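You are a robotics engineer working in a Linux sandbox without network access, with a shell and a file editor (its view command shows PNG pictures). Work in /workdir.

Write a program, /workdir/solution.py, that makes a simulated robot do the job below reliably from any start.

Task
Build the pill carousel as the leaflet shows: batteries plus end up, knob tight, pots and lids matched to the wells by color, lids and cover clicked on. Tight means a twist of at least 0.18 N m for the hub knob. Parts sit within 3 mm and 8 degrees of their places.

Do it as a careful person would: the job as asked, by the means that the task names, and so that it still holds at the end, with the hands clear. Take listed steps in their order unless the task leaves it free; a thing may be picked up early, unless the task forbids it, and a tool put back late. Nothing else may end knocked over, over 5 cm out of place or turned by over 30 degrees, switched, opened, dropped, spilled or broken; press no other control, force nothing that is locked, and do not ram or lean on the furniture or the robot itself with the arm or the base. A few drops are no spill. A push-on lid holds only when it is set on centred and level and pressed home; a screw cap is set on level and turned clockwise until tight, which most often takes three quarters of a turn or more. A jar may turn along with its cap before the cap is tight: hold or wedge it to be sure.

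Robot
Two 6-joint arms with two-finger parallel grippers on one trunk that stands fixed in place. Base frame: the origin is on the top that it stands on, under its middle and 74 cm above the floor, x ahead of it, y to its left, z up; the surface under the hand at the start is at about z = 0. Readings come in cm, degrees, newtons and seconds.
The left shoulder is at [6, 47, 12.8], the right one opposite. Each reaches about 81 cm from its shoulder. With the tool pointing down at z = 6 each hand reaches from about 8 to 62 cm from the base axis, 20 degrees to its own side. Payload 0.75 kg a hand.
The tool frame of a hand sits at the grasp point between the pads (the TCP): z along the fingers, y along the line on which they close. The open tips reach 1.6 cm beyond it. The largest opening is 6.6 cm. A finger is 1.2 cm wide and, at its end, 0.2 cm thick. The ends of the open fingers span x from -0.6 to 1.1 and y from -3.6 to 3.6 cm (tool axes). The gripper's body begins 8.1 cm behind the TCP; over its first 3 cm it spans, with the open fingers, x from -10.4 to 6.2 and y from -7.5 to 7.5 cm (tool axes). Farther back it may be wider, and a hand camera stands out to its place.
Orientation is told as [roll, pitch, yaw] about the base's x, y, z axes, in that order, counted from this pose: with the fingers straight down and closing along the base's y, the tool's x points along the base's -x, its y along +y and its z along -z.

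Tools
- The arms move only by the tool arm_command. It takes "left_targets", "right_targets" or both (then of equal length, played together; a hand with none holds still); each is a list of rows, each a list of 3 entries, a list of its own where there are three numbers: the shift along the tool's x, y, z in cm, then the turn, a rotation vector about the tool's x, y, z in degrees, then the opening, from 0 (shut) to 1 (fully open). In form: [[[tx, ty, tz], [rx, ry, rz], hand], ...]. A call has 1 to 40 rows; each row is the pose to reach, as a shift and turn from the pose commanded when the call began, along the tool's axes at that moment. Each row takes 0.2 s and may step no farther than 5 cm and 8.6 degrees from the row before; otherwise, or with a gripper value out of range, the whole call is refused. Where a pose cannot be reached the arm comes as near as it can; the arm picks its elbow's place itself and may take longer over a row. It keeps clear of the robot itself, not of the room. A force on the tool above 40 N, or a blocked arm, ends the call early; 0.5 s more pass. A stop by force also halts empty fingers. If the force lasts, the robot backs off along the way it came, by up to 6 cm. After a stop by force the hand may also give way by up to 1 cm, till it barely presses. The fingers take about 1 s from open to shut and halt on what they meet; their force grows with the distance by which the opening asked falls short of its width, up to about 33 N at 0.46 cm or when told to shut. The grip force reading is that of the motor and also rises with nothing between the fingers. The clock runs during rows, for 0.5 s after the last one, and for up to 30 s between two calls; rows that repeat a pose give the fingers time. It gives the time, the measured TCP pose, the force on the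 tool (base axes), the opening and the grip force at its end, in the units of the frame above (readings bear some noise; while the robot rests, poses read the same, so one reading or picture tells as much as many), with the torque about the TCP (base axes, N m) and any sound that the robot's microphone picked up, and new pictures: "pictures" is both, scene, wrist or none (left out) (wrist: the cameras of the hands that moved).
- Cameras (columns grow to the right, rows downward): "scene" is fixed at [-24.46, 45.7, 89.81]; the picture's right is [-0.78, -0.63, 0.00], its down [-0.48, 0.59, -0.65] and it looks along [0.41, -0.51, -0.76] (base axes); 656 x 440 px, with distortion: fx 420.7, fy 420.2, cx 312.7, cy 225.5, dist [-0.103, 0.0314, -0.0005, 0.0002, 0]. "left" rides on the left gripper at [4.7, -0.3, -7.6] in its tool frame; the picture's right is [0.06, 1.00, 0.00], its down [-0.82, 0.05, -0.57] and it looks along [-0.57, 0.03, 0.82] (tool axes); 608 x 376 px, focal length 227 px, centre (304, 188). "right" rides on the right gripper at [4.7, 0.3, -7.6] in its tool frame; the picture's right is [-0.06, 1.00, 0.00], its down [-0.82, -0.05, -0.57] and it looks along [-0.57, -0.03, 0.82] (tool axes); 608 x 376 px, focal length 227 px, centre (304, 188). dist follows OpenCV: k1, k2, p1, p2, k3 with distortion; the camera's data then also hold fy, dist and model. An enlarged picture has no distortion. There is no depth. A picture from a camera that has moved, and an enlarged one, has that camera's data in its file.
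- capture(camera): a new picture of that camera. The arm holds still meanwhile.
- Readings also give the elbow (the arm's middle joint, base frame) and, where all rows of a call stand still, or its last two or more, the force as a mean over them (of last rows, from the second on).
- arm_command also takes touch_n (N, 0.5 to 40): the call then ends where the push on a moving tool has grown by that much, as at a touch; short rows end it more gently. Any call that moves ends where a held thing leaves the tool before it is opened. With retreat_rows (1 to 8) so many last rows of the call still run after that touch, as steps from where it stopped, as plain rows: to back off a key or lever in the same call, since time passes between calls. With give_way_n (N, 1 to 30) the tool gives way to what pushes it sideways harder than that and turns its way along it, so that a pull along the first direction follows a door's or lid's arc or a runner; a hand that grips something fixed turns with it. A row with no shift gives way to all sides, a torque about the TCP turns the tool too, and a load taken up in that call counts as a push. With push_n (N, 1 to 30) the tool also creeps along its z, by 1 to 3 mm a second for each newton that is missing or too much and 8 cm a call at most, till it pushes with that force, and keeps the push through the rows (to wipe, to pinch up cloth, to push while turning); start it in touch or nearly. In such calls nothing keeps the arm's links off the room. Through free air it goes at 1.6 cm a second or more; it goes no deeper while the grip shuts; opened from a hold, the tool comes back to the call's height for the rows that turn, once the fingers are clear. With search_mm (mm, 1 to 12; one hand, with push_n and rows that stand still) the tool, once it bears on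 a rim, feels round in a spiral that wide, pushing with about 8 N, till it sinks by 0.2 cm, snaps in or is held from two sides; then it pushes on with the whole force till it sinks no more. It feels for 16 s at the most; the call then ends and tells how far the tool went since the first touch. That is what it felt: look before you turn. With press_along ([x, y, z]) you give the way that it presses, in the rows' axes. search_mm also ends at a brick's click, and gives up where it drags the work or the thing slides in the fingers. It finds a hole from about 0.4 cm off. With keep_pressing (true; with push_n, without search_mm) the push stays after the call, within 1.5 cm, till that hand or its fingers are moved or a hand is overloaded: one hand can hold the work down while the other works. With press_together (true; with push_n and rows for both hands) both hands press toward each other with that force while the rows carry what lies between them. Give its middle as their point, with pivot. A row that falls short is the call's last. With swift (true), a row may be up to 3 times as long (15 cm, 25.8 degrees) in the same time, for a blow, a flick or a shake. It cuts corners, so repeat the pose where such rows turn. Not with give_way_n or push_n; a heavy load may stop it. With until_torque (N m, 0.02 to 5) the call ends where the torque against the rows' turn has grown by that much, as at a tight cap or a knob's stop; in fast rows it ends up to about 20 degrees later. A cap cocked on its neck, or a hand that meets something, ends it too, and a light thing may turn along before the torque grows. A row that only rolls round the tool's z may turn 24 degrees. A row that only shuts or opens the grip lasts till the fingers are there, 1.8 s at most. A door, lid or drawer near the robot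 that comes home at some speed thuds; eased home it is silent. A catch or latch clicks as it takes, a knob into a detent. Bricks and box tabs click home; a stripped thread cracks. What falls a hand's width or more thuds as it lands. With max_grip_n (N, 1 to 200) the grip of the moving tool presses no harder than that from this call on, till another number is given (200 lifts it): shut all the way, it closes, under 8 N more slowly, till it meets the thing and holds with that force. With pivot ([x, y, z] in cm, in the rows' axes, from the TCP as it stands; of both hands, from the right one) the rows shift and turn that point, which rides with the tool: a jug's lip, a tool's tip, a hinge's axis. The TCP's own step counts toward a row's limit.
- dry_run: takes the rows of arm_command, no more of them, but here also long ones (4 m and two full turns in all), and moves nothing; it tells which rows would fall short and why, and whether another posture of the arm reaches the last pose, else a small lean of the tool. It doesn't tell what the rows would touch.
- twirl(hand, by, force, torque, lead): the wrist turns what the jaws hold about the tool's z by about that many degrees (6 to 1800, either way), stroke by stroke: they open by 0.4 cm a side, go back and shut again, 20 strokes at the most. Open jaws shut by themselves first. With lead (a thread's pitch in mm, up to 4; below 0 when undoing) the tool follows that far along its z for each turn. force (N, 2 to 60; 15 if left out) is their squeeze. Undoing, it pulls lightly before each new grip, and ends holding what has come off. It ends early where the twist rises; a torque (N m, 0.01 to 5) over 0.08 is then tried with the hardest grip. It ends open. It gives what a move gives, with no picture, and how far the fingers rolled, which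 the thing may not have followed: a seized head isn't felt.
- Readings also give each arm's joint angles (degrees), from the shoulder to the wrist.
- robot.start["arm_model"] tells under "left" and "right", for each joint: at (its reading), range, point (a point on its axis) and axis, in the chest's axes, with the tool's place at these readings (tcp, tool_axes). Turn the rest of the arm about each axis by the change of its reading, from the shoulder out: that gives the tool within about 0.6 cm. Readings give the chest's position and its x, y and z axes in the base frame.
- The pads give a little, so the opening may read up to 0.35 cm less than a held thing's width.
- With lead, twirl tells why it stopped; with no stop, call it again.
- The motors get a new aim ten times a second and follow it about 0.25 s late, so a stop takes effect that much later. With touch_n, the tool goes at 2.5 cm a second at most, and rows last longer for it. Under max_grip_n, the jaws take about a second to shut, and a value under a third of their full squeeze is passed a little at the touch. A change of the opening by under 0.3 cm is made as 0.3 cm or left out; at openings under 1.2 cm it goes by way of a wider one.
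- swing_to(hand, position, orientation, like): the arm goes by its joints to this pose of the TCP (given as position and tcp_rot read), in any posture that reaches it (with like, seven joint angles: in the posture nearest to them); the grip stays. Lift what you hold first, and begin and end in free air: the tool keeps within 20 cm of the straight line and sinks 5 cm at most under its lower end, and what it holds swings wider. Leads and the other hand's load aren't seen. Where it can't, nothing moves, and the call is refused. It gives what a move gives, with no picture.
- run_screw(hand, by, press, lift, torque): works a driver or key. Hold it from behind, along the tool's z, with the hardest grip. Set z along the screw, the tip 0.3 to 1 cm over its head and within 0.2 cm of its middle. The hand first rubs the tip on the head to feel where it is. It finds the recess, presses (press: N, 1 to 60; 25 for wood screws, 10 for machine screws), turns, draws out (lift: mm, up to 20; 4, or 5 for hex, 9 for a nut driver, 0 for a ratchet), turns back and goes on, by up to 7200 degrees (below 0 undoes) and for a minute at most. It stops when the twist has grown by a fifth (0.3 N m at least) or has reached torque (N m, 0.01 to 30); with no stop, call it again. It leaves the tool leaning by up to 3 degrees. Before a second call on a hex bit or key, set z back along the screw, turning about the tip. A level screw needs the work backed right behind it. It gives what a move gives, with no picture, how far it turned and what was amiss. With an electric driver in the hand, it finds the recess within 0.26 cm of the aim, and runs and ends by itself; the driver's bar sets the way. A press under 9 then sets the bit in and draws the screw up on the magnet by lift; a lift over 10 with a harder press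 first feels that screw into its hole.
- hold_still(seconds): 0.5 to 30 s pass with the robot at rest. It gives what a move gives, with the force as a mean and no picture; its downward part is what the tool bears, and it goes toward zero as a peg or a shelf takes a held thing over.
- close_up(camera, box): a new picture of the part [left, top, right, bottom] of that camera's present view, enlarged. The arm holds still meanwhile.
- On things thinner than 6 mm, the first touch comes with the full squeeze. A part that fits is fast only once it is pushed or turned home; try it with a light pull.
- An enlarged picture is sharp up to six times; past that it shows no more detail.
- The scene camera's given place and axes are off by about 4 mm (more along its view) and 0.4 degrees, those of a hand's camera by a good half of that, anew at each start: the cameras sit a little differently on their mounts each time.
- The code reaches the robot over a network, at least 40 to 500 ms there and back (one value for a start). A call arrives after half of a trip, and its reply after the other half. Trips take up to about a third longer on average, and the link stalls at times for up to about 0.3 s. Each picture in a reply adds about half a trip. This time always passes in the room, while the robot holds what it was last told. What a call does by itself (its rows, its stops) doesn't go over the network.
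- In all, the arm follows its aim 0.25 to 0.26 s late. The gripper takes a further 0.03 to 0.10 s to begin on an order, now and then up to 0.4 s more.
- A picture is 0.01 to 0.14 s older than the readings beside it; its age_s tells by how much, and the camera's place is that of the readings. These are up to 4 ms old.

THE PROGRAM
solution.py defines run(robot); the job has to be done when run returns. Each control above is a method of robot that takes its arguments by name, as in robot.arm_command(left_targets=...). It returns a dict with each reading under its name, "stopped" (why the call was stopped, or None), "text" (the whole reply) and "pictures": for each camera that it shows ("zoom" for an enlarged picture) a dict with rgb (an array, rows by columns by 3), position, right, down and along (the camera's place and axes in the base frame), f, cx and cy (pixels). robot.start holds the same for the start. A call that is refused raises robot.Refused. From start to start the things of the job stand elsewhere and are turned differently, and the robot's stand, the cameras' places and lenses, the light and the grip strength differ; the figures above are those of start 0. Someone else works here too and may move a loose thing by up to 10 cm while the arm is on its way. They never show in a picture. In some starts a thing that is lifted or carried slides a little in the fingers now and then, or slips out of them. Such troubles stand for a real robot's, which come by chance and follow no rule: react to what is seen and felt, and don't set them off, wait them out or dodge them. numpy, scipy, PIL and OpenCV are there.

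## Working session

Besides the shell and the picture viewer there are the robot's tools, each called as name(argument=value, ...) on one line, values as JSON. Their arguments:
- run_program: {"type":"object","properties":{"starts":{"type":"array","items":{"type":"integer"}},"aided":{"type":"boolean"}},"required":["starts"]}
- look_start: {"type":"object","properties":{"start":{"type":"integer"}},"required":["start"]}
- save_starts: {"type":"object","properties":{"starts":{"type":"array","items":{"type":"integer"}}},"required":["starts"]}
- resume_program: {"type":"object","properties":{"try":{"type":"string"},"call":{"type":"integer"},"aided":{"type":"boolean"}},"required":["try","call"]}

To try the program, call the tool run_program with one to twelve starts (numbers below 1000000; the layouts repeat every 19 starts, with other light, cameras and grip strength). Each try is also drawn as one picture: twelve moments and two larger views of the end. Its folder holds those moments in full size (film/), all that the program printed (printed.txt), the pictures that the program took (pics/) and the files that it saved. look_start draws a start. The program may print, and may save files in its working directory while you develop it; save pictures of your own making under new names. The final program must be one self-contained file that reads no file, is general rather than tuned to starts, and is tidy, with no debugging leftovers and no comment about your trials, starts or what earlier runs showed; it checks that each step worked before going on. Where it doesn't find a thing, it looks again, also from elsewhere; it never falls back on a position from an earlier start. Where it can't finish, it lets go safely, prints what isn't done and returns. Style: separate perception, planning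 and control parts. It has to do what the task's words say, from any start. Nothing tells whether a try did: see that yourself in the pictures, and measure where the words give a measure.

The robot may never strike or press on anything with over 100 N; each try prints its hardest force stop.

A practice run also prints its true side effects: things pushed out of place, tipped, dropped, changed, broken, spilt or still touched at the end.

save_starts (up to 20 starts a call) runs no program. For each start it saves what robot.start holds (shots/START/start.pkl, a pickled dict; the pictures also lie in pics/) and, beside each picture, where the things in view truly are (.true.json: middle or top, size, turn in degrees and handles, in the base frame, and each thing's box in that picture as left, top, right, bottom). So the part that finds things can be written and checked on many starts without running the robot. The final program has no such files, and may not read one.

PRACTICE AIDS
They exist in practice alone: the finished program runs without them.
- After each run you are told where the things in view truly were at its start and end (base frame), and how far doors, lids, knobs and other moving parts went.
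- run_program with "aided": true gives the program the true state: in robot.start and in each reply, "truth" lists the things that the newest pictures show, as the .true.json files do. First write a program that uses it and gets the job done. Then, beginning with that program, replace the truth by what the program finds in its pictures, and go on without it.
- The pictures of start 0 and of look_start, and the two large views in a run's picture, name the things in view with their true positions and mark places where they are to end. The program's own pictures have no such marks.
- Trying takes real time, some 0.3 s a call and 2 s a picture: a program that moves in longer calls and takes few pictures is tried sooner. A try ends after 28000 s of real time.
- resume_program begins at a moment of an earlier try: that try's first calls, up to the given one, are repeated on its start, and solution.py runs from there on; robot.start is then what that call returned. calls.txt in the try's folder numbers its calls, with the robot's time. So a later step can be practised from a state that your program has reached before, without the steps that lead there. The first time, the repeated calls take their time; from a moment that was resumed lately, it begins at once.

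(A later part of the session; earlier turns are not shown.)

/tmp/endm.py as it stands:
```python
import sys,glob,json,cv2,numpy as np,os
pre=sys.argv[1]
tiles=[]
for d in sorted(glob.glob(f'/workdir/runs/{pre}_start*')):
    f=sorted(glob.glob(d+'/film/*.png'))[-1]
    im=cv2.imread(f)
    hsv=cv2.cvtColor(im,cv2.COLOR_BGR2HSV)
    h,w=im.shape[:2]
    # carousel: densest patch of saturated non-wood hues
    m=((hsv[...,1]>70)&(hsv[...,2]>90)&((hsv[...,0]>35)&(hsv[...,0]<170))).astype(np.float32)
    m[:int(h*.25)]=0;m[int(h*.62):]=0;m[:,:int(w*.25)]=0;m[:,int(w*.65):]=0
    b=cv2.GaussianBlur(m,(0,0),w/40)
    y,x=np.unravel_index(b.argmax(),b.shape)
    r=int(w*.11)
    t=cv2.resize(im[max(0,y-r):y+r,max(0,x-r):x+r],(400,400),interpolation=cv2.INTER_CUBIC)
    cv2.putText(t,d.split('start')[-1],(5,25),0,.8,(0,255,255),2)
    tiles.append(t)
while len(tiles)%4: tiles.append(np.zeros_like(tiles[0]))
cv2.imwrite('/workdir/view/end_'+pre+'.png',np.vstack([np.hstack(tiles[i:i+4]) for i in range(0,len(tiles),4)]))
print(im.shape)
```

View /workdir/view/a.png

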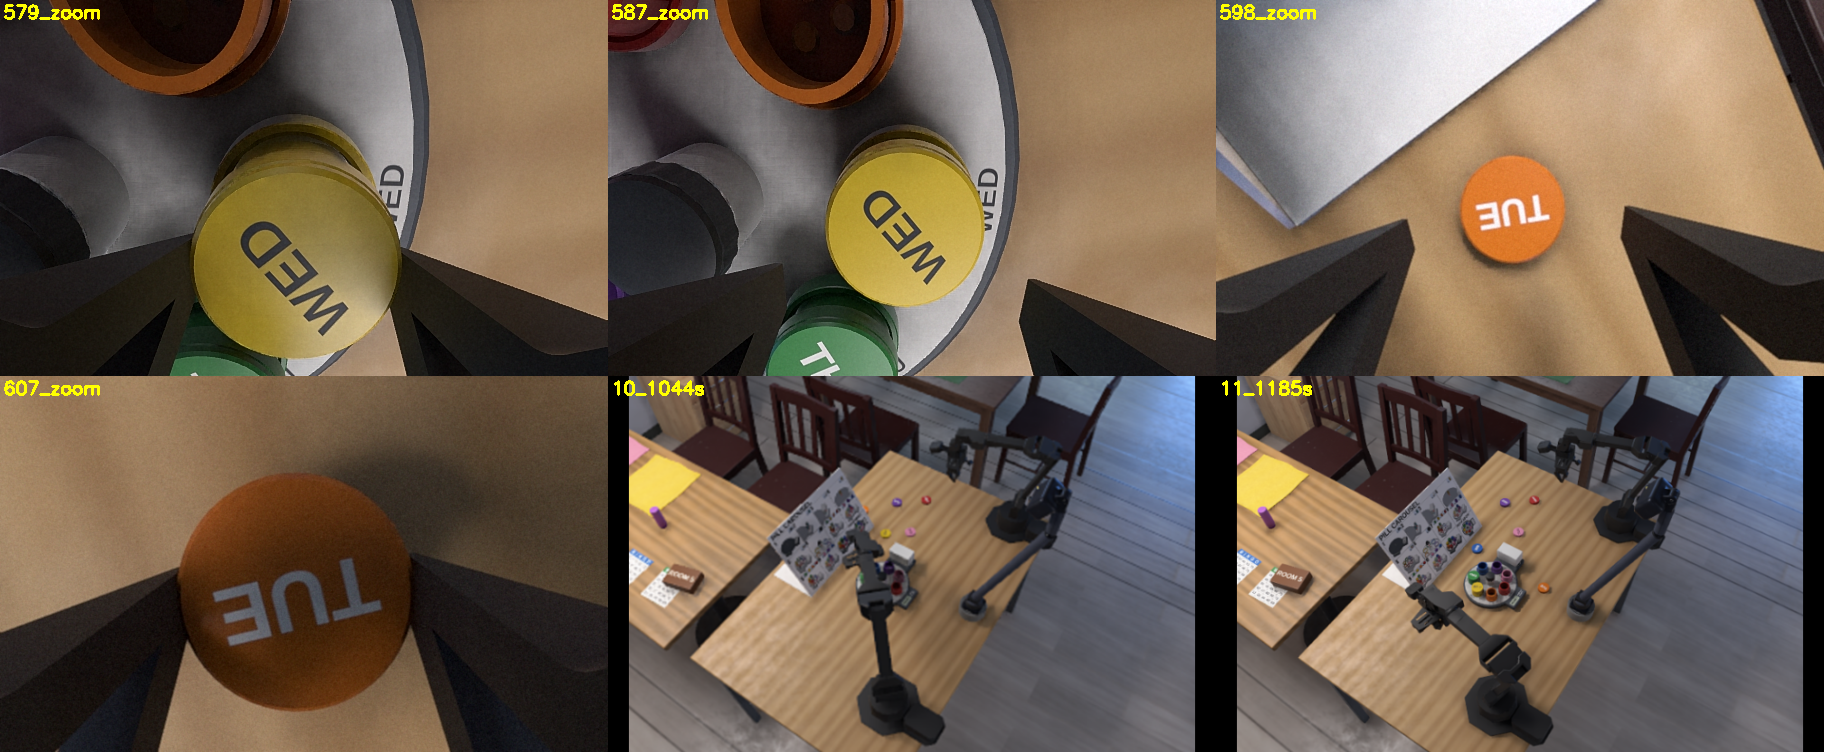

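```bash
cd /workdir; cat src/i_job.py
```

```text
# ======================================================================================
# The job: getting about and finding things.
# ======================================================================================

VIEWPOINTS = ((48, -60, 0), (44, -10, 10), (32, -10, 10), (26, 10, 0), (14, 40, -10), (14, 0, 0), (14, -80, 0),
              (21, -80, 0), (32, -30, 0))
WIDE = [104, 0, 504, 247]


class Trouble(Exception):
    """A step that can't be done."""


def ball(kind, frame, margin):
    return carry(frame, [0, 0, kind.height / 2]), math.hypot(kind.radius, kind.height / 2) + margin


class Scout:
    """Moves the hands about and keeps the world up to date."""

    def __init__(self, robot):
        self.link, self.world = Link(robot), World()
        self.eyes, self.planner = Eyes(self.link, self.world), Planner(self.world)
        self.arms = {hand: Arm(self.link, self.world.belief, hand) for hand in SIDES}
        self.parked, self.sought, self.given_up = set(), set(), set()

    def go(self, hand, goal):
        """Bring a hand to a pose, with the other one out of its way."""
        for other in set(SIDES) - self.parked - {hand}:
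            self.park(other)
        self.parked.discard(hand)
        self.drive(hand, goal)

    def drive(self, hand, goal):
        arm, world, goal = self.arms[hand], self.world, within_reach(hand, goal)
        if world.is_holding(hand):
            load = carry(world.held_pose(), outline(world.hold.part.kind))
            arm.travel(self.planner.route(hand, arm.tool, goal, arm.gap, load), 3.2)
        else:
            arm.travel(self.planner.route(hand, arm.tool, goal, max(arm.gap, arm.opening)), 4.2)

    def park(self, hand):
        self.drive(hand, around(hand, 27, -12, 20))
        self.parked.add(hand)

    def view_from(self, hand, tool):
        """A picture from this pose, or from as near it as the hand gets."""
        with contextlib.suppress(Mishap):
            self.go(hand, tool)
        if self.arms[hand].opening < WIDEST and not self.world.is_holding(hand):
            self.arms[hand].set_fingers(WIDEST)
        return self.eyes.take(hand, WIDE)

    def look(self, hand, *balls):
        """An enlarged picture of these (middle, radius) pairs."""
        points = [middle + radius * way for middle, radius in balls for way in np.r_[np.eye(3), -np.eye(3)]]
        return self.eyes.aim_at(hand, np.array(points), self.arms[hand].tool)

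    def find_axis(self, hand):
        """Look at a large part with the hand rolled either way; that tells how far the camera is from its axis."""
        world, foot = self.world, pose(None, shoulder(hand))
        part = min((world.base, world.wheel), key=lambda part: distance(world.pose_of(part), foot))
        frame = world.pose_of(part)
        above = around(hand, min(distance(frame, foot), 46), SIDES[hand] * bearing(hand, frame), 16)
        self.eyes.calibrate(part, [self.view_from(hand, spun(above, twist)) for twist in (90, 0, -90)])
        note('MOUNT', hand, world.belief.state(hand)[12:], np.sqrt(np.diag(world.belief.spread))[world.belief.slots[hand]][12:])  #dev

    def survey(self):
        world, eyes = self.world, self.eyes
        far_side = np.array(list(itertools.product((42, 70), (-35, 45), (0, 26))), float)
        scenes, views = [], {}
        for hand, arm in self.arms.items():
            self.drive(hand, pose(arm.tool[:3, :3], [*arm.tool[:2, 3], max(arm.tool[2, 3], 24)]))
        for hand in SIDES:
            scenes.append(eyes.aim_at('scene', far_side))
            views[hand] = [self.view_from(hand, around(hand, radius, angle, 25, lean))
                           for radius, angle, lean in VIEWPOINTS]
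        left, right = views['left'], views['right']
        eyes.find(LEAFLET, scenes)
        in_turn = [view for pair in zip(left, right) for view in pair]
        for part, order in ((world.base, in_turn), (world.wheel, left[::-1] + right)):
            eyes.find(part.kind, order)
            self.require(part)
            eyes.calibrate(part, left + right + scenes)
        eyes.find(LEAFLET, left[:4] + right[:4])
        for hand in reversed(SIDES):
            self.find_axis(hand)
        for kind in (POT, LID):
            eyes.find(kind, right[::-1] + left)
        for kind in (COVER, KNOB, BATTERY, BUSHING):
            eyes.find(kind, left[::-1] + right)
        note('LOST', [str(part) for part in world.lost()])  #dev

    def search(self, part, patience=None):
        """Look for a lost part, beginning where it was last or where its like are; tells whether it was found.

        A part that may have fallen is looked for on the table first, and from then on also on top of the others.
        """
        world = self.world
        known = [other for other in world.parts if other.attitude is not None and other.kind is not LEAFLET]
        hints = [part] if part in known else [other for other in known if other.kind is part.kind] or known
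        middle = np.mean([world.pose_of(other)[:2, 3] for other in hints], axis=0) if hints else np.array([30.0, 0.0])
        perches = part.kind.perches if part.handled and part in self.sought else ()
        self.sought.add(part)
        note('SEARCH', part, middle, len(perches))  #dev
        for hand, tool in itertools.islice(self.planner.viewpoints(middle), patience):
            self.eyes.find(part.kind, [self.view_from(hand, tool)], part.kind.attitudes, perches)
            if part.state != 'lost':
                return True
        return False

    def require(self, part):
        """Find a lost part; if it doesn't show nearby, it may have been taken for one of its like."""
        if part.state == 'lost' and not self.search(part, 6):
            for other in self.world.parts:
                if other.kind is part.kind and other.state == 'loose':
                    other.state = 'lost'
            if not self.search(part):
                raise Trouble(f'the {part} is nowhere to be seen')

    def find_lost(self, needed):
        """Look everywhere for the lost parts that are needed now, and briefly for those that might be in the way."""
        for part in self.world.lost():
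            if part in needed:
                self.require(part)
            elif part.state == 'lost' and part not in self.given_up | {self.world.leaflet} and not self.search(part, 9):
                self.given_up.add(part)


# ======================================================================================
# The job: taking parts and putting them in their places.
# ======================================================================================

POT_ORDER = ('green', 'yellow', 'orange', 'red', 'pink', 'purple', 'blue')
LARGE = (COVER, WHEEL)
CLICK_FORCES = (17, 22, 27, 31)
LIGHT_GRIP, FIRM_GRIP = 20, 200
THREAD_PITCH = 0.125
TWIST_WANTED, TWIST_ENOUGH, TWIST_SNUG = 0.47, 0.40, 0.26


class Builder(Scout):
    """`move` is the move under way; `setbacks` counts the mishaps with its part, `mishaps` those in this grip."""

    def __init__(self, robot):
        super().__init__(robot)
        self.move, self.setbacks, self.mishaps = None, 0, 0

    @property
    def arm(self):
        return self.arms[self.move.hand]

    @property
    def load(self):
        return self.world.hold.part

    @property
    def load_pose(self):
        return self.arm.tool @ self.world.held_pose()

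    @property
    def foot(self):
        """The middle of the held part's underside, in the tool's axes."""
        return self.world.held_pose()[:3, 3]

    def steps(self):
        """The parts and their seats in the leaflet's order."""
        world, base, wheel = self.world, self.world.base, self.world.wheel
        for battery, hole in zip(world.batteries, CELL_HOLES):
            yield battery, Seat(base, standing(*hole, 2.4), 2.0, HOLDER_TOP - 2.4, 0.05, (base,))
        yield world.cover, Seat(base, standing(13.72, 0, 3.2), 4.3, HOLDER_TOP - 3.2, 0.07, (base, *world.batteries))
        yield world.bushing, Seat(base, standing(0, 0, DECK), 4.8, PIN_TOP - DECK, 0.07, (base, world.cover))
        yield wheel, Seat(base, standing(0, 0, 2.4), 4.6, 3.6, 0.06, (base, world.bushing))
        yield world.knob, Seat(base, standing(0, 0, 6.05), 1.0, PIN_TOP - 6.05, 0.06, (wheel,))
        for colour in POT_ORDER:
            well = standing(*WELLS[colour], WELL_FLOOR)
            yield world.pots[colour], Seat(wheel, well, 1.6, WELL_RIM - WELL_FLOOR, 0.08, (wheel,))
        for colour in POT_ORDER:
            pot = world.pots[colour]
            yield world.lids[colour], Seat(pot, standing(0, 0, 2.5), 1.3, 0.9, 0.06, (wheel, pot))

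    # ---------------------------------------------------------------- taking

    def sight(self, part):
        """Make sure from above that a part and its neighbours are where they were."""
        world, eyes = self.world, self.eyes
        view = eyes.take(self.move.hand, WIDE)
        world.belief.loosen(part, [0.6, 0.6, 4])
        gone = [] if eyes.observe(view, part, 1.5) else [part]
        neighbours = [other for other in world.parts if other.state == 'loose' and other is not part]
        gone += eyes.missing(eyes.correct(view), neighbours)
        for other in gone:
            other.state = 'lost'
        if gone:
            raise Mishap(f'the {gone[0]} is not where it was')

    def close_on(self, part, force):
        """Shut the fingers on a part as planned, at the place where it shows now."""
        kind, world, arm, take = part.kind, self.world, self.arm, self.move.take
        planned = world.pose_of(part)
        arm.opening = min(kind.width + 2 * take.play, WIDEST)
        self.go(arm.hand, shifted(take.tool, (kind.bite + (9 if kind is WHEEL else 4.5)) * UP))
        self.sight(part)
        frame = world.pose_of(part)
        if kind.period or is_lying(frame):
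            grip = frame @ inverse(planned) @ take.tool
        else:
            grip = shifted(take.tool, frame[:3, 3] - planned[:3, 3])
        self.planner.failed.append(take.tool)
        if not arm.reaches(shifted(grip, -0.7 * UP)):
            raise Mishap(f'the {part} is out of reach that way')
        tips = np.array([0, 0, TIP])
        arm.slide(shifted(grip, (kind.bite + 2) * UP), shifted(grip, (kind.bite + 0.5) * UP), pace=1.0)
        arm.line_up(tips, carry(grip, tips) + (kind.bite + 0.5) * UP, 0.1 if kind is KNOB else take.play / 3.5, 3)
        arm.slide(grip)
        for _ in range(3):
            if not -0.35 < arm.tool[2, 3] - grip[2, 3] < 0.17:
                arm.dip(tips, carry(grip, tips)[2] - 0.05)
        arm.set_fingers(0, max_grip_n=force)
        note('   gripped', part, 'gap', arm.gap, arm.reading('finger_force'), 'off', arm.tool[:3, 3] - grip[:3, 3])  #dev

    def pick(self, part):
        kind = part.kind
        self.close_on(part, FIRM_GRIP)
        part.handled = True
        if not self.fits_fingers(kind):
            part.state = 'lost'
            raise Mishap(f'the fingers missed the {part}')
        held = inverse(self.arm.tool) @ self.world.pose_of(part)
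        held[1, 3] -= carry(held, [0, 0, kind.height - kind.bite / 2])[1]
        self.world.take_hold(self.move.hand, part, held)
        self.planner.failed.clear()
        self.mishaps = 0

    def fits_fingers(self, kind):
        return self.arm.opening == 0 and -0.55 < self.arm.gap - kind.width < 0.2

    def tool_for(self, goal, height=0.0):
        """The tool's pose that has the held part so far above its goal, turned as planned as far as the part allows."""
        kind, back = self.load.kind, inverse(self.world.held_pose())
        spare = wrap(tool_yaw(self.move.leave.tool) - tool_yaw(goal @ back))
        if kind is WHEEL or is_lying(goal):
            spare = 0
        elif kind.period:
            spare -= wrap(spare, kind.period)
        return shifted(spun(goal, spare), height * UP) @ back

    def check_load(self, goal):
        """Measure the held part in a picture that also shows its goal; returns the picture."""
        part, before = self.load, self.load_pose
        if not self.fits_fingers(part.kind):
            raise Mishap(f'the {part} has left the fingers')
        view = self.look(self.move.hand, ball(part.kind, before, 0.3), (goal[:3, 3], part.kind.radius + 2.5))
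        if not self.eyes.measure_hold(view, 0.07 + 0.02 * self.setbacks):
            raise Mishap(f'the {part} does not show between the fingers')
        after = self.load_pose
        if np.linalg.norm(after[:3, 3] - before[:3, 3]) > 0.5 or angle_between(after[:3, 2], before[:3, 2]) > 4:
            raise Mishap(f'the {part} has slid in the fingers')
        return view

    def check_seat(self, seat, view, shift):
        """Measure a seat that may have shifted by about so much; tells whether any of its marks showed."""
        self.world.belief.unsettle(seat.marks[-1], shift)
        return any([self.eyes.observe(view, mark, 0.5 + 3 * shift) for mark in seat.marks])

    # ---------------------------------------------------------------- leaving

    def let_go(self, goal, carrier=None):
        """Open the fingers on a part that rests at about this pose and lift them clear of it."""
        arm, part, kind = self.arm, self.load, self.load.kind
        if not self.is_on_pin():
            arm.relax()
        tool, frame = arm.tool, self.load_pose
        arm.set_fingers(min(kind.width + 2 * min(self.move.leave.play, 0.6), WIDEST))
        rest = spun(pose(goal[:3, :3], [*frame[:2, 3], goal[2, 3]]), yaw_of(frame) - yaw_of(goal))
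        self.world.belief.place(part, rest, 0.15, carrier)
        part.state, self.world.hold = 'loose', None
        top = shifted(tool, (kind.bite + (9 if kind is WHEEL else 3.5)) * UP)
        arm.slide(shifted(tool, (kind.bite + 0.5) * UP), within_reach(arm.hand, top), pace=0.8)

    def set_down(self):
        arm, spot = self.arm, self.move.stop
        self.go(arm.hand, self.tool_for(spot, 2.0))
        if self.mishaps < 5:
            self.check_load(spot)
        arm.slide(self.tool_for(spot, 0.8), self.tool_for(spot, -0.15), pace=0.4)
        if self.load_pose[2, 3] > spot[2, 3] + 0.5 and self.mishaps < 5:
            raise Mishap(f'something lies under the {self.load}')
        self.let_go(spot)

    def preview(self, seat):
        """Look at a seat with the hand as it will stand there, before a large part hides it."""
        view = self.view_from(self.move.hand, shifted(self.move.leave.tool, (seat.clear + 2) * UP))
        if not self.check_seat(seat, view, 0.25):
            self.find_again(seat)

    def approach(self, seat):
        """Carry the held part over its seat."""
        hand, goal = self.move.hand, self.world.seat_pose(seat)
        self.go(hand, self.tool_for(goal, seat.clear + 1.6))
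        view = self.check_load(goal)
        if self.load.kind in LARGE:
            self.check_seat(seat, view, 0.05)
        elif not self.check_seat(seat, view, 0.25) and not self.check_seat(seat, self.eyes.take(hand), 0.25):
            self.find_again(seat)
< truncated lines 309-311 >
... higher up, else count the base as lost; either way the move must be planned anew."""
        base = self.world.base
        for hand, tool in itertools.islice(self.planner.viewpoints(self.world.pose_of(base)[:2, 3]), 3):
            view = self.view_from(hand, shifted(tool, 5 * UP))
            self.world.belief.loosen(base, [2, 2, 6])
            self.world.belief.loosen(seat.marks[0], [0, 0, 10])
            if self.eyes.observe(view, seat.marks[0], 4.0, VAGUE, range(-24, 25, 8)):
                break
        else:
            base.state = 'lost'
        raise Mishap(f'the {seat.carrier} was not where it had been')

    def enter(self, seat):
        """Bring the held part into the mouth of its seat."""
        arm, world = self.arm, self.world
        for attempt, nudge in enumerate((0, 0.07, -0.07)):
            goal = world.seat_pose(seat)
            joints = world.belief.read_joints(arm.hand, self.tool_for(goal, seat.mouth))
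            joints = arm.dipped(joints, self.foot, goal[2, 3] + seat.mouth + 0.3)
            hover = world.belief.true_tool(arm.hand, tool_at(arm.hand, joints))
            arm.slide(*([] if attempt else [shifted(hover, (seat.clear + 0.5 - seat.mouth) * UP)]), hover)
            self.check_seat(seat, self.check_load(goal), 0.07)
            mouth = world.seat_pose(seat)[:3, 3] + seat.mouth * UP + nudge * hover[:3, 0] * [1, 1, 0]
            if not 0.12 < self.load_pose[2, 3] - mouth[2] < 0.6:
                arm.dip(self.foot, mouth[2] + 0.3)
            if arm.line_up(self.foot, mouth, seat.tolerance) < 3 * seat.tolerance and self.sinks(mouth[2]):
                return
            arm.dip(self.foot, mouth[2] + 0.5)
        raise Mishap(f'the {self.load} does not go in')

    def sinks(self, level):
        """Lower the held part; tells whether it gets below this level. The knob can't before it is turned."""
        for depth in (0.55, 0.9):
            self.arm.dip(self.foot, level - depth)
            note('   ENTRY', self.load, depth, self.load_pose[2, 3] - level, self.load_pose[:3, 3], 'F', self.arm.reading('contact_force'), 'stretch', stretch(self.arm.hand, self.arm.tool), self.link.sounds)  #dev
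            if self.load.kind is KNOB or self.load_pose[2, 3] < level - 0.55 * depth:
                return True
        return False

    def click(self, part):
        """Press ever harder with the shut fingers on the middle of a part that has been set on, until it snaps."""
        arm, spot = self.arm, carry(self.world.pose_of(part), [0, 0, part.kind.height + 0.25])
        tip, axes = lowest_tip(arm.tool), arm.tool[:3, :3]
        arm.set_fingers(0)
        arm.slide(pose(axes, spot - axes @ tip + 1.6 * UP), pose(axes, spot - axes @ tip + 0.7 * UP))
        arm.line_up(tip, spot, 0.15, 3)
        arm.dip(tip, spot[2] - 0.15)
        for force in CLICK_FORCES:
            if not self.link.heard_click():
                arm.press(tip, force)
        arm.relax()
        arm.slide(within_reach(arm.hand, shifted(arm.tool, 3 * UP)))
        if not self.link.heard_click():
            raise Mishap(f'the {part} does not click on')

    def is_on_pin(self):
        """Whether the hand is at the knob, and the knob so low on its pin that the thread may have caught."""
        return (self.load.kind is KNOB and distance(self.load_pose, self.world.pose_of(self.world.base)) < 1.5
                and self.load_pose[2, 3] < PIN_TOP + 0.1)

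    def tighten(self, seat):
        """Screw the knob down stroke by stroke with a light grip, then nip it up with a firm one."""
        arm, side, level, twist = self.arm, SIDES[self.move.hand], self.load_pose[2, 3], 0.0
        arm.press(self.foot, 2)
        for _ in range(13):
            begin = arm.joints[5]
            twist = 0.0 if twist < TWIST_SNUG and self.runs_freely() else self.nip_up()
            if twist > TWIST_ENOUGH:
                return
            level = max(level - THREAD_PITCH * abs(arm.joints[5] - begin) / 360, self.world.seat_pose(seat)[2, 3])
            arm.set_fingers(WIDEST)
            arm.roll(side * arm.joints[5] - 155, 23.5)
            self.check_seat(seat, self.eyes.take(arm.hand, WIDE), 0.3)
            arm.slide(pose(pointing(tool_yaw(arm.tool)), [*self.world.seat_pose(seat)[:2, 3], level + self.foot[2]]))
            arm.set_fingers(0, max_grip_n=LIGHT_GRIP)
            if not self.fits_fingers(KNOB):
                raise Mishap('the knob has come off its pin')
        raise Trouble('the knob does not get tight')

    def runs_freely(self):
        """Turn the knob as far as the wrist goes; tells whether it got there without meeting resistance."""
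        arm = self.arm
        try:
            arm.roll(SIDES[arm.hand] * arm.joints[5] + 150, 18, until_torque=0.1, max_grip_n=LIGHT_GRIP)
        except Mishap:
            return False
        note('   stroke', 'z', self.load_pose[:3, 3], arm.reading('ft_torque'), arm.gap)  #dev
        arm.relax()
        return True

    def nip_up(self):
        """Turn on in small steps; returns the twist that was reached, with the wrist's own friction in it."""
        arm, last, best = self.arm, 0.0, 0.0
        arm.roll(1.0, 1.0, max_grip_n=FIRM_GRIP)
        for _ in range(20):
            if best < TWIST_WANTED and abs(arm.joints[5]) < 169 and self.fits_fingers(KNOB):
                arm.roll(2.0, 2.0)
                twist = arm.reading('ft_torque')[2]
                last, best = twist, max(best, (twist + last) / 2)
                note('   nip', arm.reading('ft_torque'), arm.joints[5] - joints_for(arm.hand, arm.aim)[5], arm.gap, self.link.sounds)  #dev
        return best

    def insert(self, seat):
        part, world, arm = self.load, self.world, self.arm
        self.link.sounds = ''
        if not self.is_on_pin():
            self.approach(seat)
            self.enter(seat)
        goal = world.seat_pose(seat)
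        if part.kind is KNOB:
            checkpoint(self, 'knob down')  #dev
            self.tighten(seat)
        elif part.kind is not LID:
            arm.slide(self.tool_for(goal, 0.15 if part.kind is COVER else -0.2), pace=0.45)
            if self.load_pose[2, 3] > goal[2, 3] + (0.9 if part.kind is COVER else 0.5):
                raise Mishap(f'the {part} does not go home')
        note('   HOME', part, self.load_pose[:3, 3] - goal[:3, 3])  #dev
        self.let_go(goal, seat.carrier)
        if part.kind is KNOB:
            world.belief.place(part, world.seat_pose(seat), 0.15, seat.carrier)  # the pin centres it
        else:
            self.confirm(part, seat)
        self.finish(part)

    def finish(self, part):
        if part.kind in (COVER, LID) and not self.link.heard_click():
            self.click(part)
        part.state = 'fitted'

    def confirm(self, part, seat):
        """See that a part sits in its seat, if need be from several sides."""
        world, hand = self.world, self.move.hand
        for swing in (0, 40, -80):
            if swing:
                self.go(hand, spun(shifted(self.arm.tool, 1.5 * UP), swing))
            view = self.look(hand, ball(part.kind, world.seat_pose(seat), 3))
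            self.check_seat(seat, view, 0.1)
            frame = self.eyes.measure_seated(view, part)
            note('   FITTED', part, None if frame is None else (inverse(world.seat_pose(seat)) @ frame)[:3, 3], None if frame is None else yaw_of(inverse(world.seat_pose(seat)) @ frame))  #dev
            if frame is not None and is_home(part.kind, inverse(world.seat_pose(seat)) @ frame):
                return
        if frame is None:
            part.state = 'lost'
        else:
            world.belief.place(part, frame, 0.3)
        raise Mishap(f'the {part} does not sit in its place')

    # ---------------------------------------------------------------- the whole

    def back_off(self):
        """See whether the part is still held, and rise a little; the knob is not pulled off its pin."""
        arm = self.arm
        if self.world.hold and self.is_on_pin():
            self.let_go(standing(*self.load_pose[:3, 3]), self.world.wheel)
        if self.world.hold:
            arm.set_fingers(0, max_grip_n=FIRM_GRIP)
            if not self.fits_fingers(self.load.kind):
                self.world.belief.place(self.load, standing(*self.load_pose[:2, 3], 0, yaw_of(self.load_pose)))
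                self.load.state, self.world.hold = 'lost', None
        if arm.opening == 0 and not self.world.hold:
            arm.set_fingers(max(arm.gap + 1.2, 3.0))
        arm.slide(within_reach(arm.hand, shifted(arm.tool, 3 * UP)))

    def recover(self, part, seat):
        """Get clear after a mishap; a part that has left the fingers over its seat may be in it, or have dragged it."""
        world, was_held = self.world, part.state == 'held'
        self.back_off()
        if was_held and part.state != 'held' and distance(world.pose_of(part), world.seat_pose(seat)) < 2.5:
            world.belief.place(part, shifted(world.seat_pose(seat), 0.3 * (part.kind is KNOB) * UP), 0.15, seat.carrier)
            part.state = 'loose'
            self.arm.set_fingers(WIDEST)
            self.check_seat(seat, self.eyes.take(self.move.hand, WIDE), 1.0)
            if part.kind is not KNOB:
                self.confirm(part, seat)
                self.finish(part)

    def advance(self, part, seat):
        """Make the next move that brings a part toward its seat."""
        world = self.world
        self.find_lost([part, *seat.carrier.stack])
        if part.state == 'held':
            regrip = self.mishaps > 2
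            self.move = self.planner.onward(self.move.hand, part, world.held_pose(), world.seat_pose(seat), regrip)
        else:
            self.move = self.planner.move(part, world.seat_pose(seat))
        if self.move.cost == math.inf:
            if part.state == 'held' or self.setbacks > 3:
                raise Trouble(f'no hand gets the {part} to its place')
            part.state, self.move = 'lost', None
            raise Mishap(f'the {part} cannot be gripped where it seems to be')
        note('MOVE', part, self.move.hand, 'cost', self.move.cost, 'lean', lean_of(self.move.leave.tool), 'twist', self.move.take.tool is not None and twist_of(self.move.hand, self.move.take.tool), twist_of(self.move.hand, self.move.leave.tool), 'play', self.move.take.play, self.move.leave.play, 'stop', None if self.move.stop is None else self.move.stop[:2, 3])  #dev
        if part.state != 'held':
            if part.kind in LARGE and self.move.stop is None:
                self.preview(seat)
            self.pick(part)
        if self.move.stop is None:
            self.insert(seat)
        else:
            self.set_down()

    def install(self, part, seat):
        upset, self.setbacks = False, 0
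        for _ in range(24):
            try:
                if upset and self.move:
                    self.recover(part, seat)
                else:
                    self.advance(part, seat)
                upset = False
            except Mishap as mishap:
                note('MISHAP', mishap, self.link.sounds)  #dev
                print(f'Setback with the {part}: {mishap}.')
                upset, self.setbacks, self.mishaps = True, self.setbacks + 1, self.mishaps + 1
            if part.state == 'fitted':
                return
        raise Trouble(f'the {part} could not be fitted')

    def inspect(self):
        """Look the carousel over; returns those of its outer parts that don't show in their places."""
        world = self.world
        unseen = [world.base, world.cover, world.wheel, world.knob, *world.lids.values()]
        world.belief.loosen(world.base, [0.3, 0.3, 2])
        world.belief.loosen(world.wheel, [0.05, 0.05, 4])
        for hand, tool in itertools.islice(self.planner.viewpoints(world.pose_of(world.wheel)[:2, 3]), 3):
            view = self.view_from(hand, shifted(tool, 5 * UP))
            unseen = [part for part in unseen
                      if not self.eyes.observe(view, part, 1.0, yaws=(-6, 0, 6) if part.kind is WHEEL else (0,))]
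            note('INSPECT', [str(part) for part in unseen], world.belief.state(world.wheel))  #dev
            if not unseen:
                break
        return unseen

    def turn_wheel(self, angle):
        """Lead the wheel round by one of its lids; the pot's play in the well takes up a degree."""
        self.move, lid = self.planner.handle(self.world.lids.values())
        hub = self.world.pose_of(self.world.wheel)
        with contextlib.suppress(Mishap):
            self.close_on(lid, LIGHT_GRIP)
            swing = hub @ standing(0, 0, 0, angle + math.copysign(1, angle)) @ inverse(hub)
            self.arm.slide(swing @ self.arm.tool, pace=0.2)
        self.back_off()

    def true_up(self):
        """The wheel spins freely, so the work may have turned it."""
        world = self.world
        for tries_left in (3, 2, 1, 0):
            unseen = self.inspect()
            stray = yaw_of(inverse(world.pose_of(world.base)) @ world.pose_of(world.wheel))
            if abs(stray) < 3 or not tries_left:
                break
            self.turn_wheel(-stray)
        if abs(stray) > 6:
            raise Trouble('the wheel does not turn back to its place')
        if unseen:
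            raise Trouble(f'the {unseen[0]} does not show in its place')

    def build(self):
        if not self.world.lost(BASE): self.survey = lambda: None  #dev
        self.survey()
        for part, seat in self.steps():
            if part.state != 'fitted':
                checkpoint(self, str(part))  #dev
                self.install(part, seat)
        checkpoint(self, 'all in')  #dev
        self.true_up()

    def put_away(self):
        """Leave the held part on the free table, or else on whatever is under it."""
        self.back_off()
        if self.world.hold:
            self.mishaps = math.inf
            self.move = self.planner.onward(self.move.hand, self.load, self.world.held_pose(), None, True)
            if self.move.cost < math.inf:
                self.set_down()
            else:
                self.arm.lower_until_touch()
                self.arm.set_fingers(WIDEST)
                self.load.state, self.world.hold = 'lost', None

    def withdraw(self):
        """Let go of whatever is held and take both hands away."""
        for _ in range(5):
            with contextlib.suppress(Mishap):
                if self.world.hold:
                    self.put_away()
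                for hand in sorted(set(SIDES) - self.parked):
                    self.park(hand)
                return


def run(robot):
    job = Builder(robot)
    restore(job)  #dev
    try:
        job.build()
        print('The carousel is built.')
    except Exception as trouble:
        note(_traceback.format_exc())  #dev
        left = [str(part) for part, _ in job.steps() if part.state != 'fitted']
        print(f'Stopped: {trouble}. Not fitted: {", ".join(left) or "nothing"}.')
    job.withdraw()
```

```bash
cd /workdir; cat src/g_plan.py; cd tools; python /tmp/endm.py 053
```

```text
# ======================================================================================
# Planning: which hand takes a part, how it is turned, and which way it goes.
# ======================================================================================

PRECISE_STRETCH, FULL_STRETCH = 58.6, 59.8
LEANS, ODD_LEANS, STEEP_LEANS = (0, 10, 20, 28, -10), (36, -20, -30), (53, 60, -30, -38)
RELAY_COST = 3.0
PLAY = (0.9, 0.6, 0.35)


@dataclass(frozen=True)
class Way:
    """How a part is held: by which hand, at what lean, and how far beside and above the usual place."""
    hand: str
    lean: float = 0.0
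    beside: float = 0.0
    above: float = 0.0

    @property
    def cost(self):
        return abs(self.lean) / 10 + (self.lean < 0) + abs(self.beside) / 3 + 2 * self.above


@dataclass
class Grasp:
    """One end of a move: the tool's pose, and how far each finger stands off the part while open."""
    cost: float = math.inf
    tool: np.ndarray = None
    play: float = 0.0


@dataclass
class Move:
    """`stop` is a resting pose on the way to the seat, or None if the move ends there."""
    hand: str = ''
    take: Grasp = None
    leave: Grasp = None
    stop: np.ndarray = None
    cost: float = math.inf


def bearing(hand, frame):
    return heading(frame[:3, 3] - shoulder(hand))


def tool_yaw(tool):
    return heading(tool[:3, 1]) - 90


def lean_of(tool):
    return math.degrees(math.atan2(-tool[2, 0], -tool[2, 2]))


def twist_of(hand, tool):
    return wrap(tool_yaw(tool) - bearing(hand, tool))


def around(hand, radius, angle, z, lean=0.0):
    """A tool pose that points away from the shoulder; positive angles are on the arm's outer side."""
    angle *= SIDES[hand]
    return pose(pointing(angle, lean), [*(shoulder(hand)[:2] + radius * spin(2, angle)[:2, 0]), z])


def within_reach(hand, tool):
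    wrist = tool[:3, 3] - HAND * tool[:3, 2] - shoulder(hand)
    excess = math.hypot(*wrist[:2]) - math.sqrt(max(FULL_STRETCH ** 2 - wrist[2] ** 2, 0))
    return shifted(tool, -max(excess, 0) * unit(wrist * [1, 1, 0]))


def grip_pose(kind, point, yaw, way):
    """The tool's pose with the fingertips' pads at this point."""
    axes = pointing(yaw, way.lean)
    pads = [0 if kind is KNOB else 0.2, 0, TIP - 0.15 - 0.5 * math.sin(math.radians(abs(way.lean)))]
    return pose(axes, point + spin(2, yaw) @ [way.beside, 0, way.above] - axes @ pads)


def grip_point(kind, frame, lean):
    """Where the fingertips' pads go; on a lying part that is below its axis, as far as the hand's lean allows."""
    if is_lying(frame):
        rise = min(abs(lean) / 100 - 0.3, max(1.15 - kind.radius, 0))
        return carry(frame, [0, 0, 0.62 * kind.height]) + rise * UP
    return carry(frame, [0, 0, kind.height - kind.bite + 0.15])


def cheapest(options):
    return min(options, key=lambda option: option.cost)


class Planner:
    """`failed` holds the grasps that have been tried in vain since the last one that worked."""

    def __init__(self, world):
        self.world, self.failed = world, []

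    def obstacles(self, near, within, but=()):
        return [(FIXTURES, UPRIGHT), *self.world.solids(near, within, but)]

    def grasp_at(self, hand, kind, tool, obstacles):
        """What it costs to bring the hand down to this pose and to open or shut it there."""
        raised = shifted(tool, 3 * UP)
        joints = joints_for(hand, tool)
        if stretch(hand, raised) > PRECISE_STRETCH or (joints < LEAST_JOINTS).any() or (joints > MOST_JOINTS).any():
            return Grasp()
        cramp = max(18 - np.linalg.norm((tool[:3, 3] - HAND * tool[:3, 2] - shoulder(hand))[:2]), 0)
        strain = max(stretch(hand, raised) - 54, 0) ** 2 / 20 + cramp ** 2 / 20 + abs(twist_of(hand, tool)) / 150
        strain += max(25 - joints[4], 0) / 20
        strain += 6 * sum(distance(tool, other) < 1 and angle_apart(tool, other) < 12 for other in self.failed)
        best = Grasp()
        for play in PLAY:
            points, needs = hand_points(min(kind.width + 2 * play, WIDEST))
            low = carry(tool, points)
            spare = room_about(np.r_[low, low + 6 * UP], obstacles) - np.tile(needs, 2)
            spare[:len(low)] += (low[:, 2] < 0.6) * 0.3
            berth = self.berth(hand, tool, points)
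            cost = strain + PLAY[0] - play + 4 * max(0.5 - spare.min(), 0) + 4 * max(1.2 - berth, 0)
            if spare.min() > 0 and berth > -0.7 and cost < best.cost:
                best = Grasp(cost, tool, play)
            if (spare.min() > 0.5 and berth > 1.2) or spare.min() < -0.8:
                break
        return best

    def berth(self, hand, tool, points):
        """How far these points of a hand stay from the space about the arm's foot that the robot refuses to enter."""
        if distance(tool, pose(None, shoulder(hand))) > 28:
            return math.inf
        return KEEP_OUT.distances(carry(tool_at(hand, self.world.belief.read_joints(hand, tool)), points)).min()

    def grasps(self, part, frame, way):
        """The grasps of a part at this pose, by their yaw relative to it."""
        obstacles = self.obstacles(frame[:3, 3], 16, [part])
        if part.kind is COVER:
            yaws = yaw_of(frame) + np.array([90, 270])
        elif is_tipped(frame):
            yaws = heading(frame[:3, 2]) + np.array([0, 180])
        else:
            yaws = yaw_of(frame) + np.arange(0, 360, 15)
        tools = [grip_pose(part.kind, grip_point(part.kind, frame, way.lean), yaw, way) for yaw in yaws]
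        return [self.grasp_at(way.hand, part.kind, tool, obstacles) for tool in tools]

    def release(self, hand, part, held, goal):
        """The cheapest way to leave a part, held as it is, at its goal."""
        obstacles = self.obstacles(goal[:3, 3], 16, [part])
        step = 360 if part.kind is WHEEL or is_lying(goal) else part.kind.period or 15
        tools = [spun(goal, yaw) @ inverse(held) for yaw in np.arange(0, 360, step)]
        return cheapest(self.grasp_at(hand, part.kind, tool, obstacles) for tool in tools)

    @staticmethod
    def pair(kind, way, takes, leaves):
        """The cheapest move from these grasps at its two ends; the wheel must be held the same way at both."""
        pairs = zip(takes, leaves) if kind is WHEEL else [(cheapest(takes), cheapest(leaves))]
        return cheapest(Move(way.hand, take, leave, None, take.cost + leave.cost + way.cost) for take, leave in pairs)

    def takes(self, part, frame, leans):
        """The possible grasps of a part at this pose with these leans, each with its hand, the cheapest first."""
        ways = itertools.starmap(Way, itertools.product(SIDES, leans))
        options = [(take, way.hand) for way in ways for take in self.grasps(part, frame, way)]
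        return sorted((option for option in options if option[0].cost < math.inf), key=lambda option: option[0].cost)

    def raising_takes(self, part, frame):
        """The grasps of a lying part that lean toward its foot so far that it can be stood up."""
        options = self.takes(part, frame, STEEP_LEANS)
        return [(take, hand) for take, hand in options if take.tool[:3, 2] @ frame[:3, 2] < 0]

    def aside(self, hand, part, held, attitude, take=Grasp(0.0)):
        """The cheapest move that leaves a held part on the free table; if lying, then where it can be stood up from."""
        best, yaws = Move(hand), range(0, 360, 45 if is_lying(attitude) else 360)
        for spot, yaw in itertools.product(self.free_spots(part, hand, count=12), yaws):
            rest = spun(spot, yaw) @ attitude
            leave = self.release(hand, part, held, rest)
            effort = leave.cost
            if is_lying(rest) and effort < math.inf:
                effort += min((take.cost for take, _ in self.raising_takes(part, rest)), default=math.inf)
            best = cheapest([best, Move(hand, take, leave, rest, take.cost + effort + RELAY_COST * is_lying(rest))])
            if effort < 1:
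                break
        return best

    def onward(self, hand, part, held, goal, regrip):
        """The move for a part that is in the hand: to its goal if that can be, else to where it can be gripped anew."""
        askew = part.kind is KNOB and (angle_between(held[:3, 2], -UP) > 4 or abs(held[0, 3]) > 0.5)
        leave = Grasp() if regrip or askew else self.release(hand, part, held, goal)
        if leave.cost < math.inf and angle_between(leave.tool[:3, 2], -UP) < 35 and lean_of(leave.tool) > -15:
            return Move(hand, Grasp(0.0), leave, None, leave.cost)
        return cheapest(self.aside(hand, part, held, attitude) for attitude in part.kind.attitudes)

    def righting(self, part):
        """The next move that gets a tipped part on its foot; a lying one may first go to where the hand can lean."""
        start = self.world.pose_of(part)
        plain = self.takes(part, start, LEANS + ODD_LEANS)
        for attitude, takes in ((UPRIGHT, self.raising_takes(part, start) if is_lying(start) else plain),
                                (part.kind.tipped(90), plain)):
            moves = [self.aside(hand, part, inverse(take.tool) @ start, attitude, take) for take, hand in takes[:4]]
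            best = cheapest([Move(), *moves])
            if best.cost < math.inf:
                break
        return best

    def move(self, part, goal):
        """The next move that brings a part toward its goal, by way of a free spot if that is better."""
        kind, start = part.kind, self.world.pose_of(part)
        if is_tipped(start):
            return self.righting(part)
        direct = [Way(hand, lean) for hand in SIDES for lean in ((0,) if kind is KNOB else LEANS)]
        makeshift = itertools.product(SIDES, LEANS + ODD_LEANS, *(((0, -2.8, 2.8), (0, 0.9)) if kind is COVER else ()))
        takes = {way: self.grasps(part, start, way) for way in itertools.starmap(Way, makeshift)}
        leaves = {way: self.grasps(part, goal, way) for way in direct}
        best = cheapest(self.pair(kind, way, takes[way], leaves[way]) for way in direct)
        first, second = (min(ends, key=lambda way: cheapest(ends[way]).cost + way.cost) for ends in (takes, leaves))
        least = cheapest(takes[first]).cost + first.cost + cheapest(leaves[second]).cost + second.cost
        for spot in self.free_spots(part, first.hand, second.hand) if least + RELAY_COST < best.cost else ():
            move = self.pair(kind, first, takes[first], self.grasps(part, spot, first))
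            onward = self.pair(kind, second, self.grasps(part, spot, second), leaves[second])
            if move.cost + onward.cost + RELAY_COST < best.cost:
                best = Move(move.hand, move.take, move.leave, spot, move.cost + onward.cost + RELAY_COST)
        return best

    def handle(self, lids):
        """The easiest move that takes hold of one of these lids, and that lid."""
        options = []
        for way, lid in itertools.product((Way(hand, lean) for hand in SIDES for lean in (0, 20)), lids):
            take = cheapest(self.grasps(lid, self.world.pose_of(lid), way))
            options.append((Move(way.hand, take, take, None, take.cost + way.cost), lid))
        return min(options, key=lambda option: option[0].cost)

    def free_spots(self, part, *hands, count=6):
        """Resting poses on the free table that these hands reach with ease, the best first."""
        grid = np.array([(x, y, 0) for x in np.arange(6, 50, 1.5) for y in np.arange(-45, 46, 1.5)])
        room = self.world.room_at(grid, [part]) - part.kind.radius
        spans = np.array([np.linalg.norm(grid[:, :2] - shoulder(hand)[:2], axis=1) for hand in hands])
        high = room_about(grid + 9 * UP, self.obstacles(grid.mean(0), 70, [part]))
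        merit = (np.minimum(room, 4) + 0.3 * np.minimum(high, 8)
                 - 0.5 * np.maximum(spans - 49, 0).sum(0) - 0.3 * np.maximum(22 - spans, 0).sum(0)
                 - 0.02 * np.linalg.norm(grid - self.world.pose_of(part)[:3, 3], axis=1))
        spots = []
        for k in np.argsort(-merit):
            spot = pose(None, grid[k])
            if room[k] > 1.2 and len(spots) < count and all(distance(spot, other) > 4 for other in spots):
                spots.append(spun(spot, np.mean([bearing(hand, spot) for hand in hands]) + 90))
        return spots

    @staticmethod
    def viewpoints(middle):
        """Hands and their poses for looking at a place from three sides, and then at the table around it."""
        grid = sorted((np.array(place, float) for place in itertools.product((10, 26, 42, 58), range(-63, 64, 18))),
                      key=lambda place: np.linalg.norm(place - middle))
        for place, twist in [(middle, 0), (middle, 70), (middle, -70)] + [(place, 0) for place in grid]:
            hand = 'left' if place[1] > 0 else 'right'
            away = place - shoulder(hand)[:2]
            if np.linalg.norm(away) > 8:
                yaw, reach = heading(away) + twist, np.linalg.norm(away)
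                axes = pointing(yaw, np.clip(1.5 * (reach - 50), 0, 18) * (twist == 0))
                spot = shoulder(hand)[:2] + unit(away) * np.clip(reach - 4 * (twist == 0), 17, 48)
                yield hand, pose(axes, [*spot, 17])

    def route(self, hand, start, goal, gap, load=None):
        """Tool poses from start to goal. The hand doesn't swing round while it leans steeply: the wrist could flip."""
        eased = [pose(pointing(tool_yaw(tool), 20), tool[:3, 3] + 3 * UP)
                 for tool in (start, goal) if lean_of(tool) > 40]
        stops = [start, *eased, goal]
        return [tool for a, b in zip(stops, stops[1:]) for tool in self.leg(hand, a, b, gap, load)]

    def leg(self, hand, start, goal, gap, load):
        """Tool poses from start to goal that keep the hand, and the points of its load, clear of everything."""
        points, needs = hand_points(gap)
        if load is not None:
            points, needs = np.r_[points, load], np.r_[needs, np.full(len(load), 0.1)]
        middle = (start[:3, 3] + goal[:3, 3]) / 2
        obstacles = [(KEEP_OUT, UPRIGHT), *self.obstacles(middle, distance(start, goal) / 2 + 30)]
        best, lifts = (-math.inf, None), sorted((0, 2, 4, 6, 8, 11, 14, 18, 22, abs(goal[2, 3] - start[2, 3])))
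        for lift, bow in itertools.product(lifts, (0, None, 0.25, -0.25)):
            path = self.arch(hand, start, goal, min(start[2, 3], goal[2, 3]) + lift, bow)
            room = room_about(np.vstack([carry(tool, points) for tool in path]), obstacles).reshape(len(path), -1)
            first, last = (room[[0, -1]] - needs).min(1)
            gone = np.r_[0, np.cumsum(np.linalg.norm(np.diff([tool[:3, 3] for tool in path], axis=0), axis=1))]
            wanted = needs + np.minimum(1.6, np.minimum(first + 0.15 * gone, last + 0.15 * (gone[-1] - gone)))[:, None]
            midway = path[len(path) // 3:-len(path) // 3]
            cramped = max(0, 15 - min(distance(tool, pose(None, shoulder(hand))) for tool in midway))
            merit = ((room - wanted) / (0.25 + np.maximum(room, 0) / 2)).min() - 0.1 * cramped
            if merit > best[0] + 0.05:
                best = (merit, path)
            if merit > -0.1:
                break
        if best[0] < -0.1: note('   tight route', best[0])  #dev
        return best[1]

    @staticmethod
    def arch(hand, start, goal, height, bow):
        """A path that rises to a height, crosses and comes down.

        It bulges by `bow` times its length or, without one, curves about the shoulder.
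        """
        ends, foot = np.array([start[:3, 3], goal[:3, 3]]), shoulder(hand) * [1, 1, 0]
        radii = np.linalg.norm(ends[:, :2] - foot[:2], axis=1)
        bearings = [bearing(hand, tool) for tool in (start, goal)]
        twists = [twist_of(hand, tool) for tool in (start, goal)]
        leans = [turn_vector(spin(2, -tool_yaw(tool)) @ tool[:3, :3] @ TOOL_DOWN) for tool in (start, goal)]
        span = max(distance(start, goal), abs(twists[1] - twists[0]) / 5, np.linalg.norm(leans[1] - leans[0]) / 4, 1.0)
        path = []
        for t in np.linspace(0, 1, int(span / 1.5) + 2):
            straight = ends[0] + t * (ends[1] - ends[0])
            curved = foot + np.interp(t, (0, 1), radii) * spin(2, np.interp(t, (0, 1), bearings))[:, 0]
            place = curved if bow is None else straight + bow * math.sin(math.pi * t) * np.cross(UP, ends[1] - ends[0])
            yaw = heading(place - foot) + np.interp(t, (0, 1), twists)
            axes = spin(2, yaw) @ turn(leans[0] + t * (leans[1] - leans[0])) @ TOOL_DOWN
            path.append(pose(axes, [*place[:2], height if height > min(ends[:, 2]) else straight[2]]))
        for k, tool in enumerate(path):
            along = span * k / (len(path) - 1)
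            tool[2, 3] = max(tool[2, 3], start[2, 3] - 0.7 * along, goal[2, 3] - 0.7 * (span - along))
        path = [start, *steps_between(start, path[0], 1.5), *path[1:], *steps_between(path[-1], goal, 1.5)]
        return [start, *(within_reach(hand, tool) for tool in path[1:-1]), goal]
(400, 640, 3)
```

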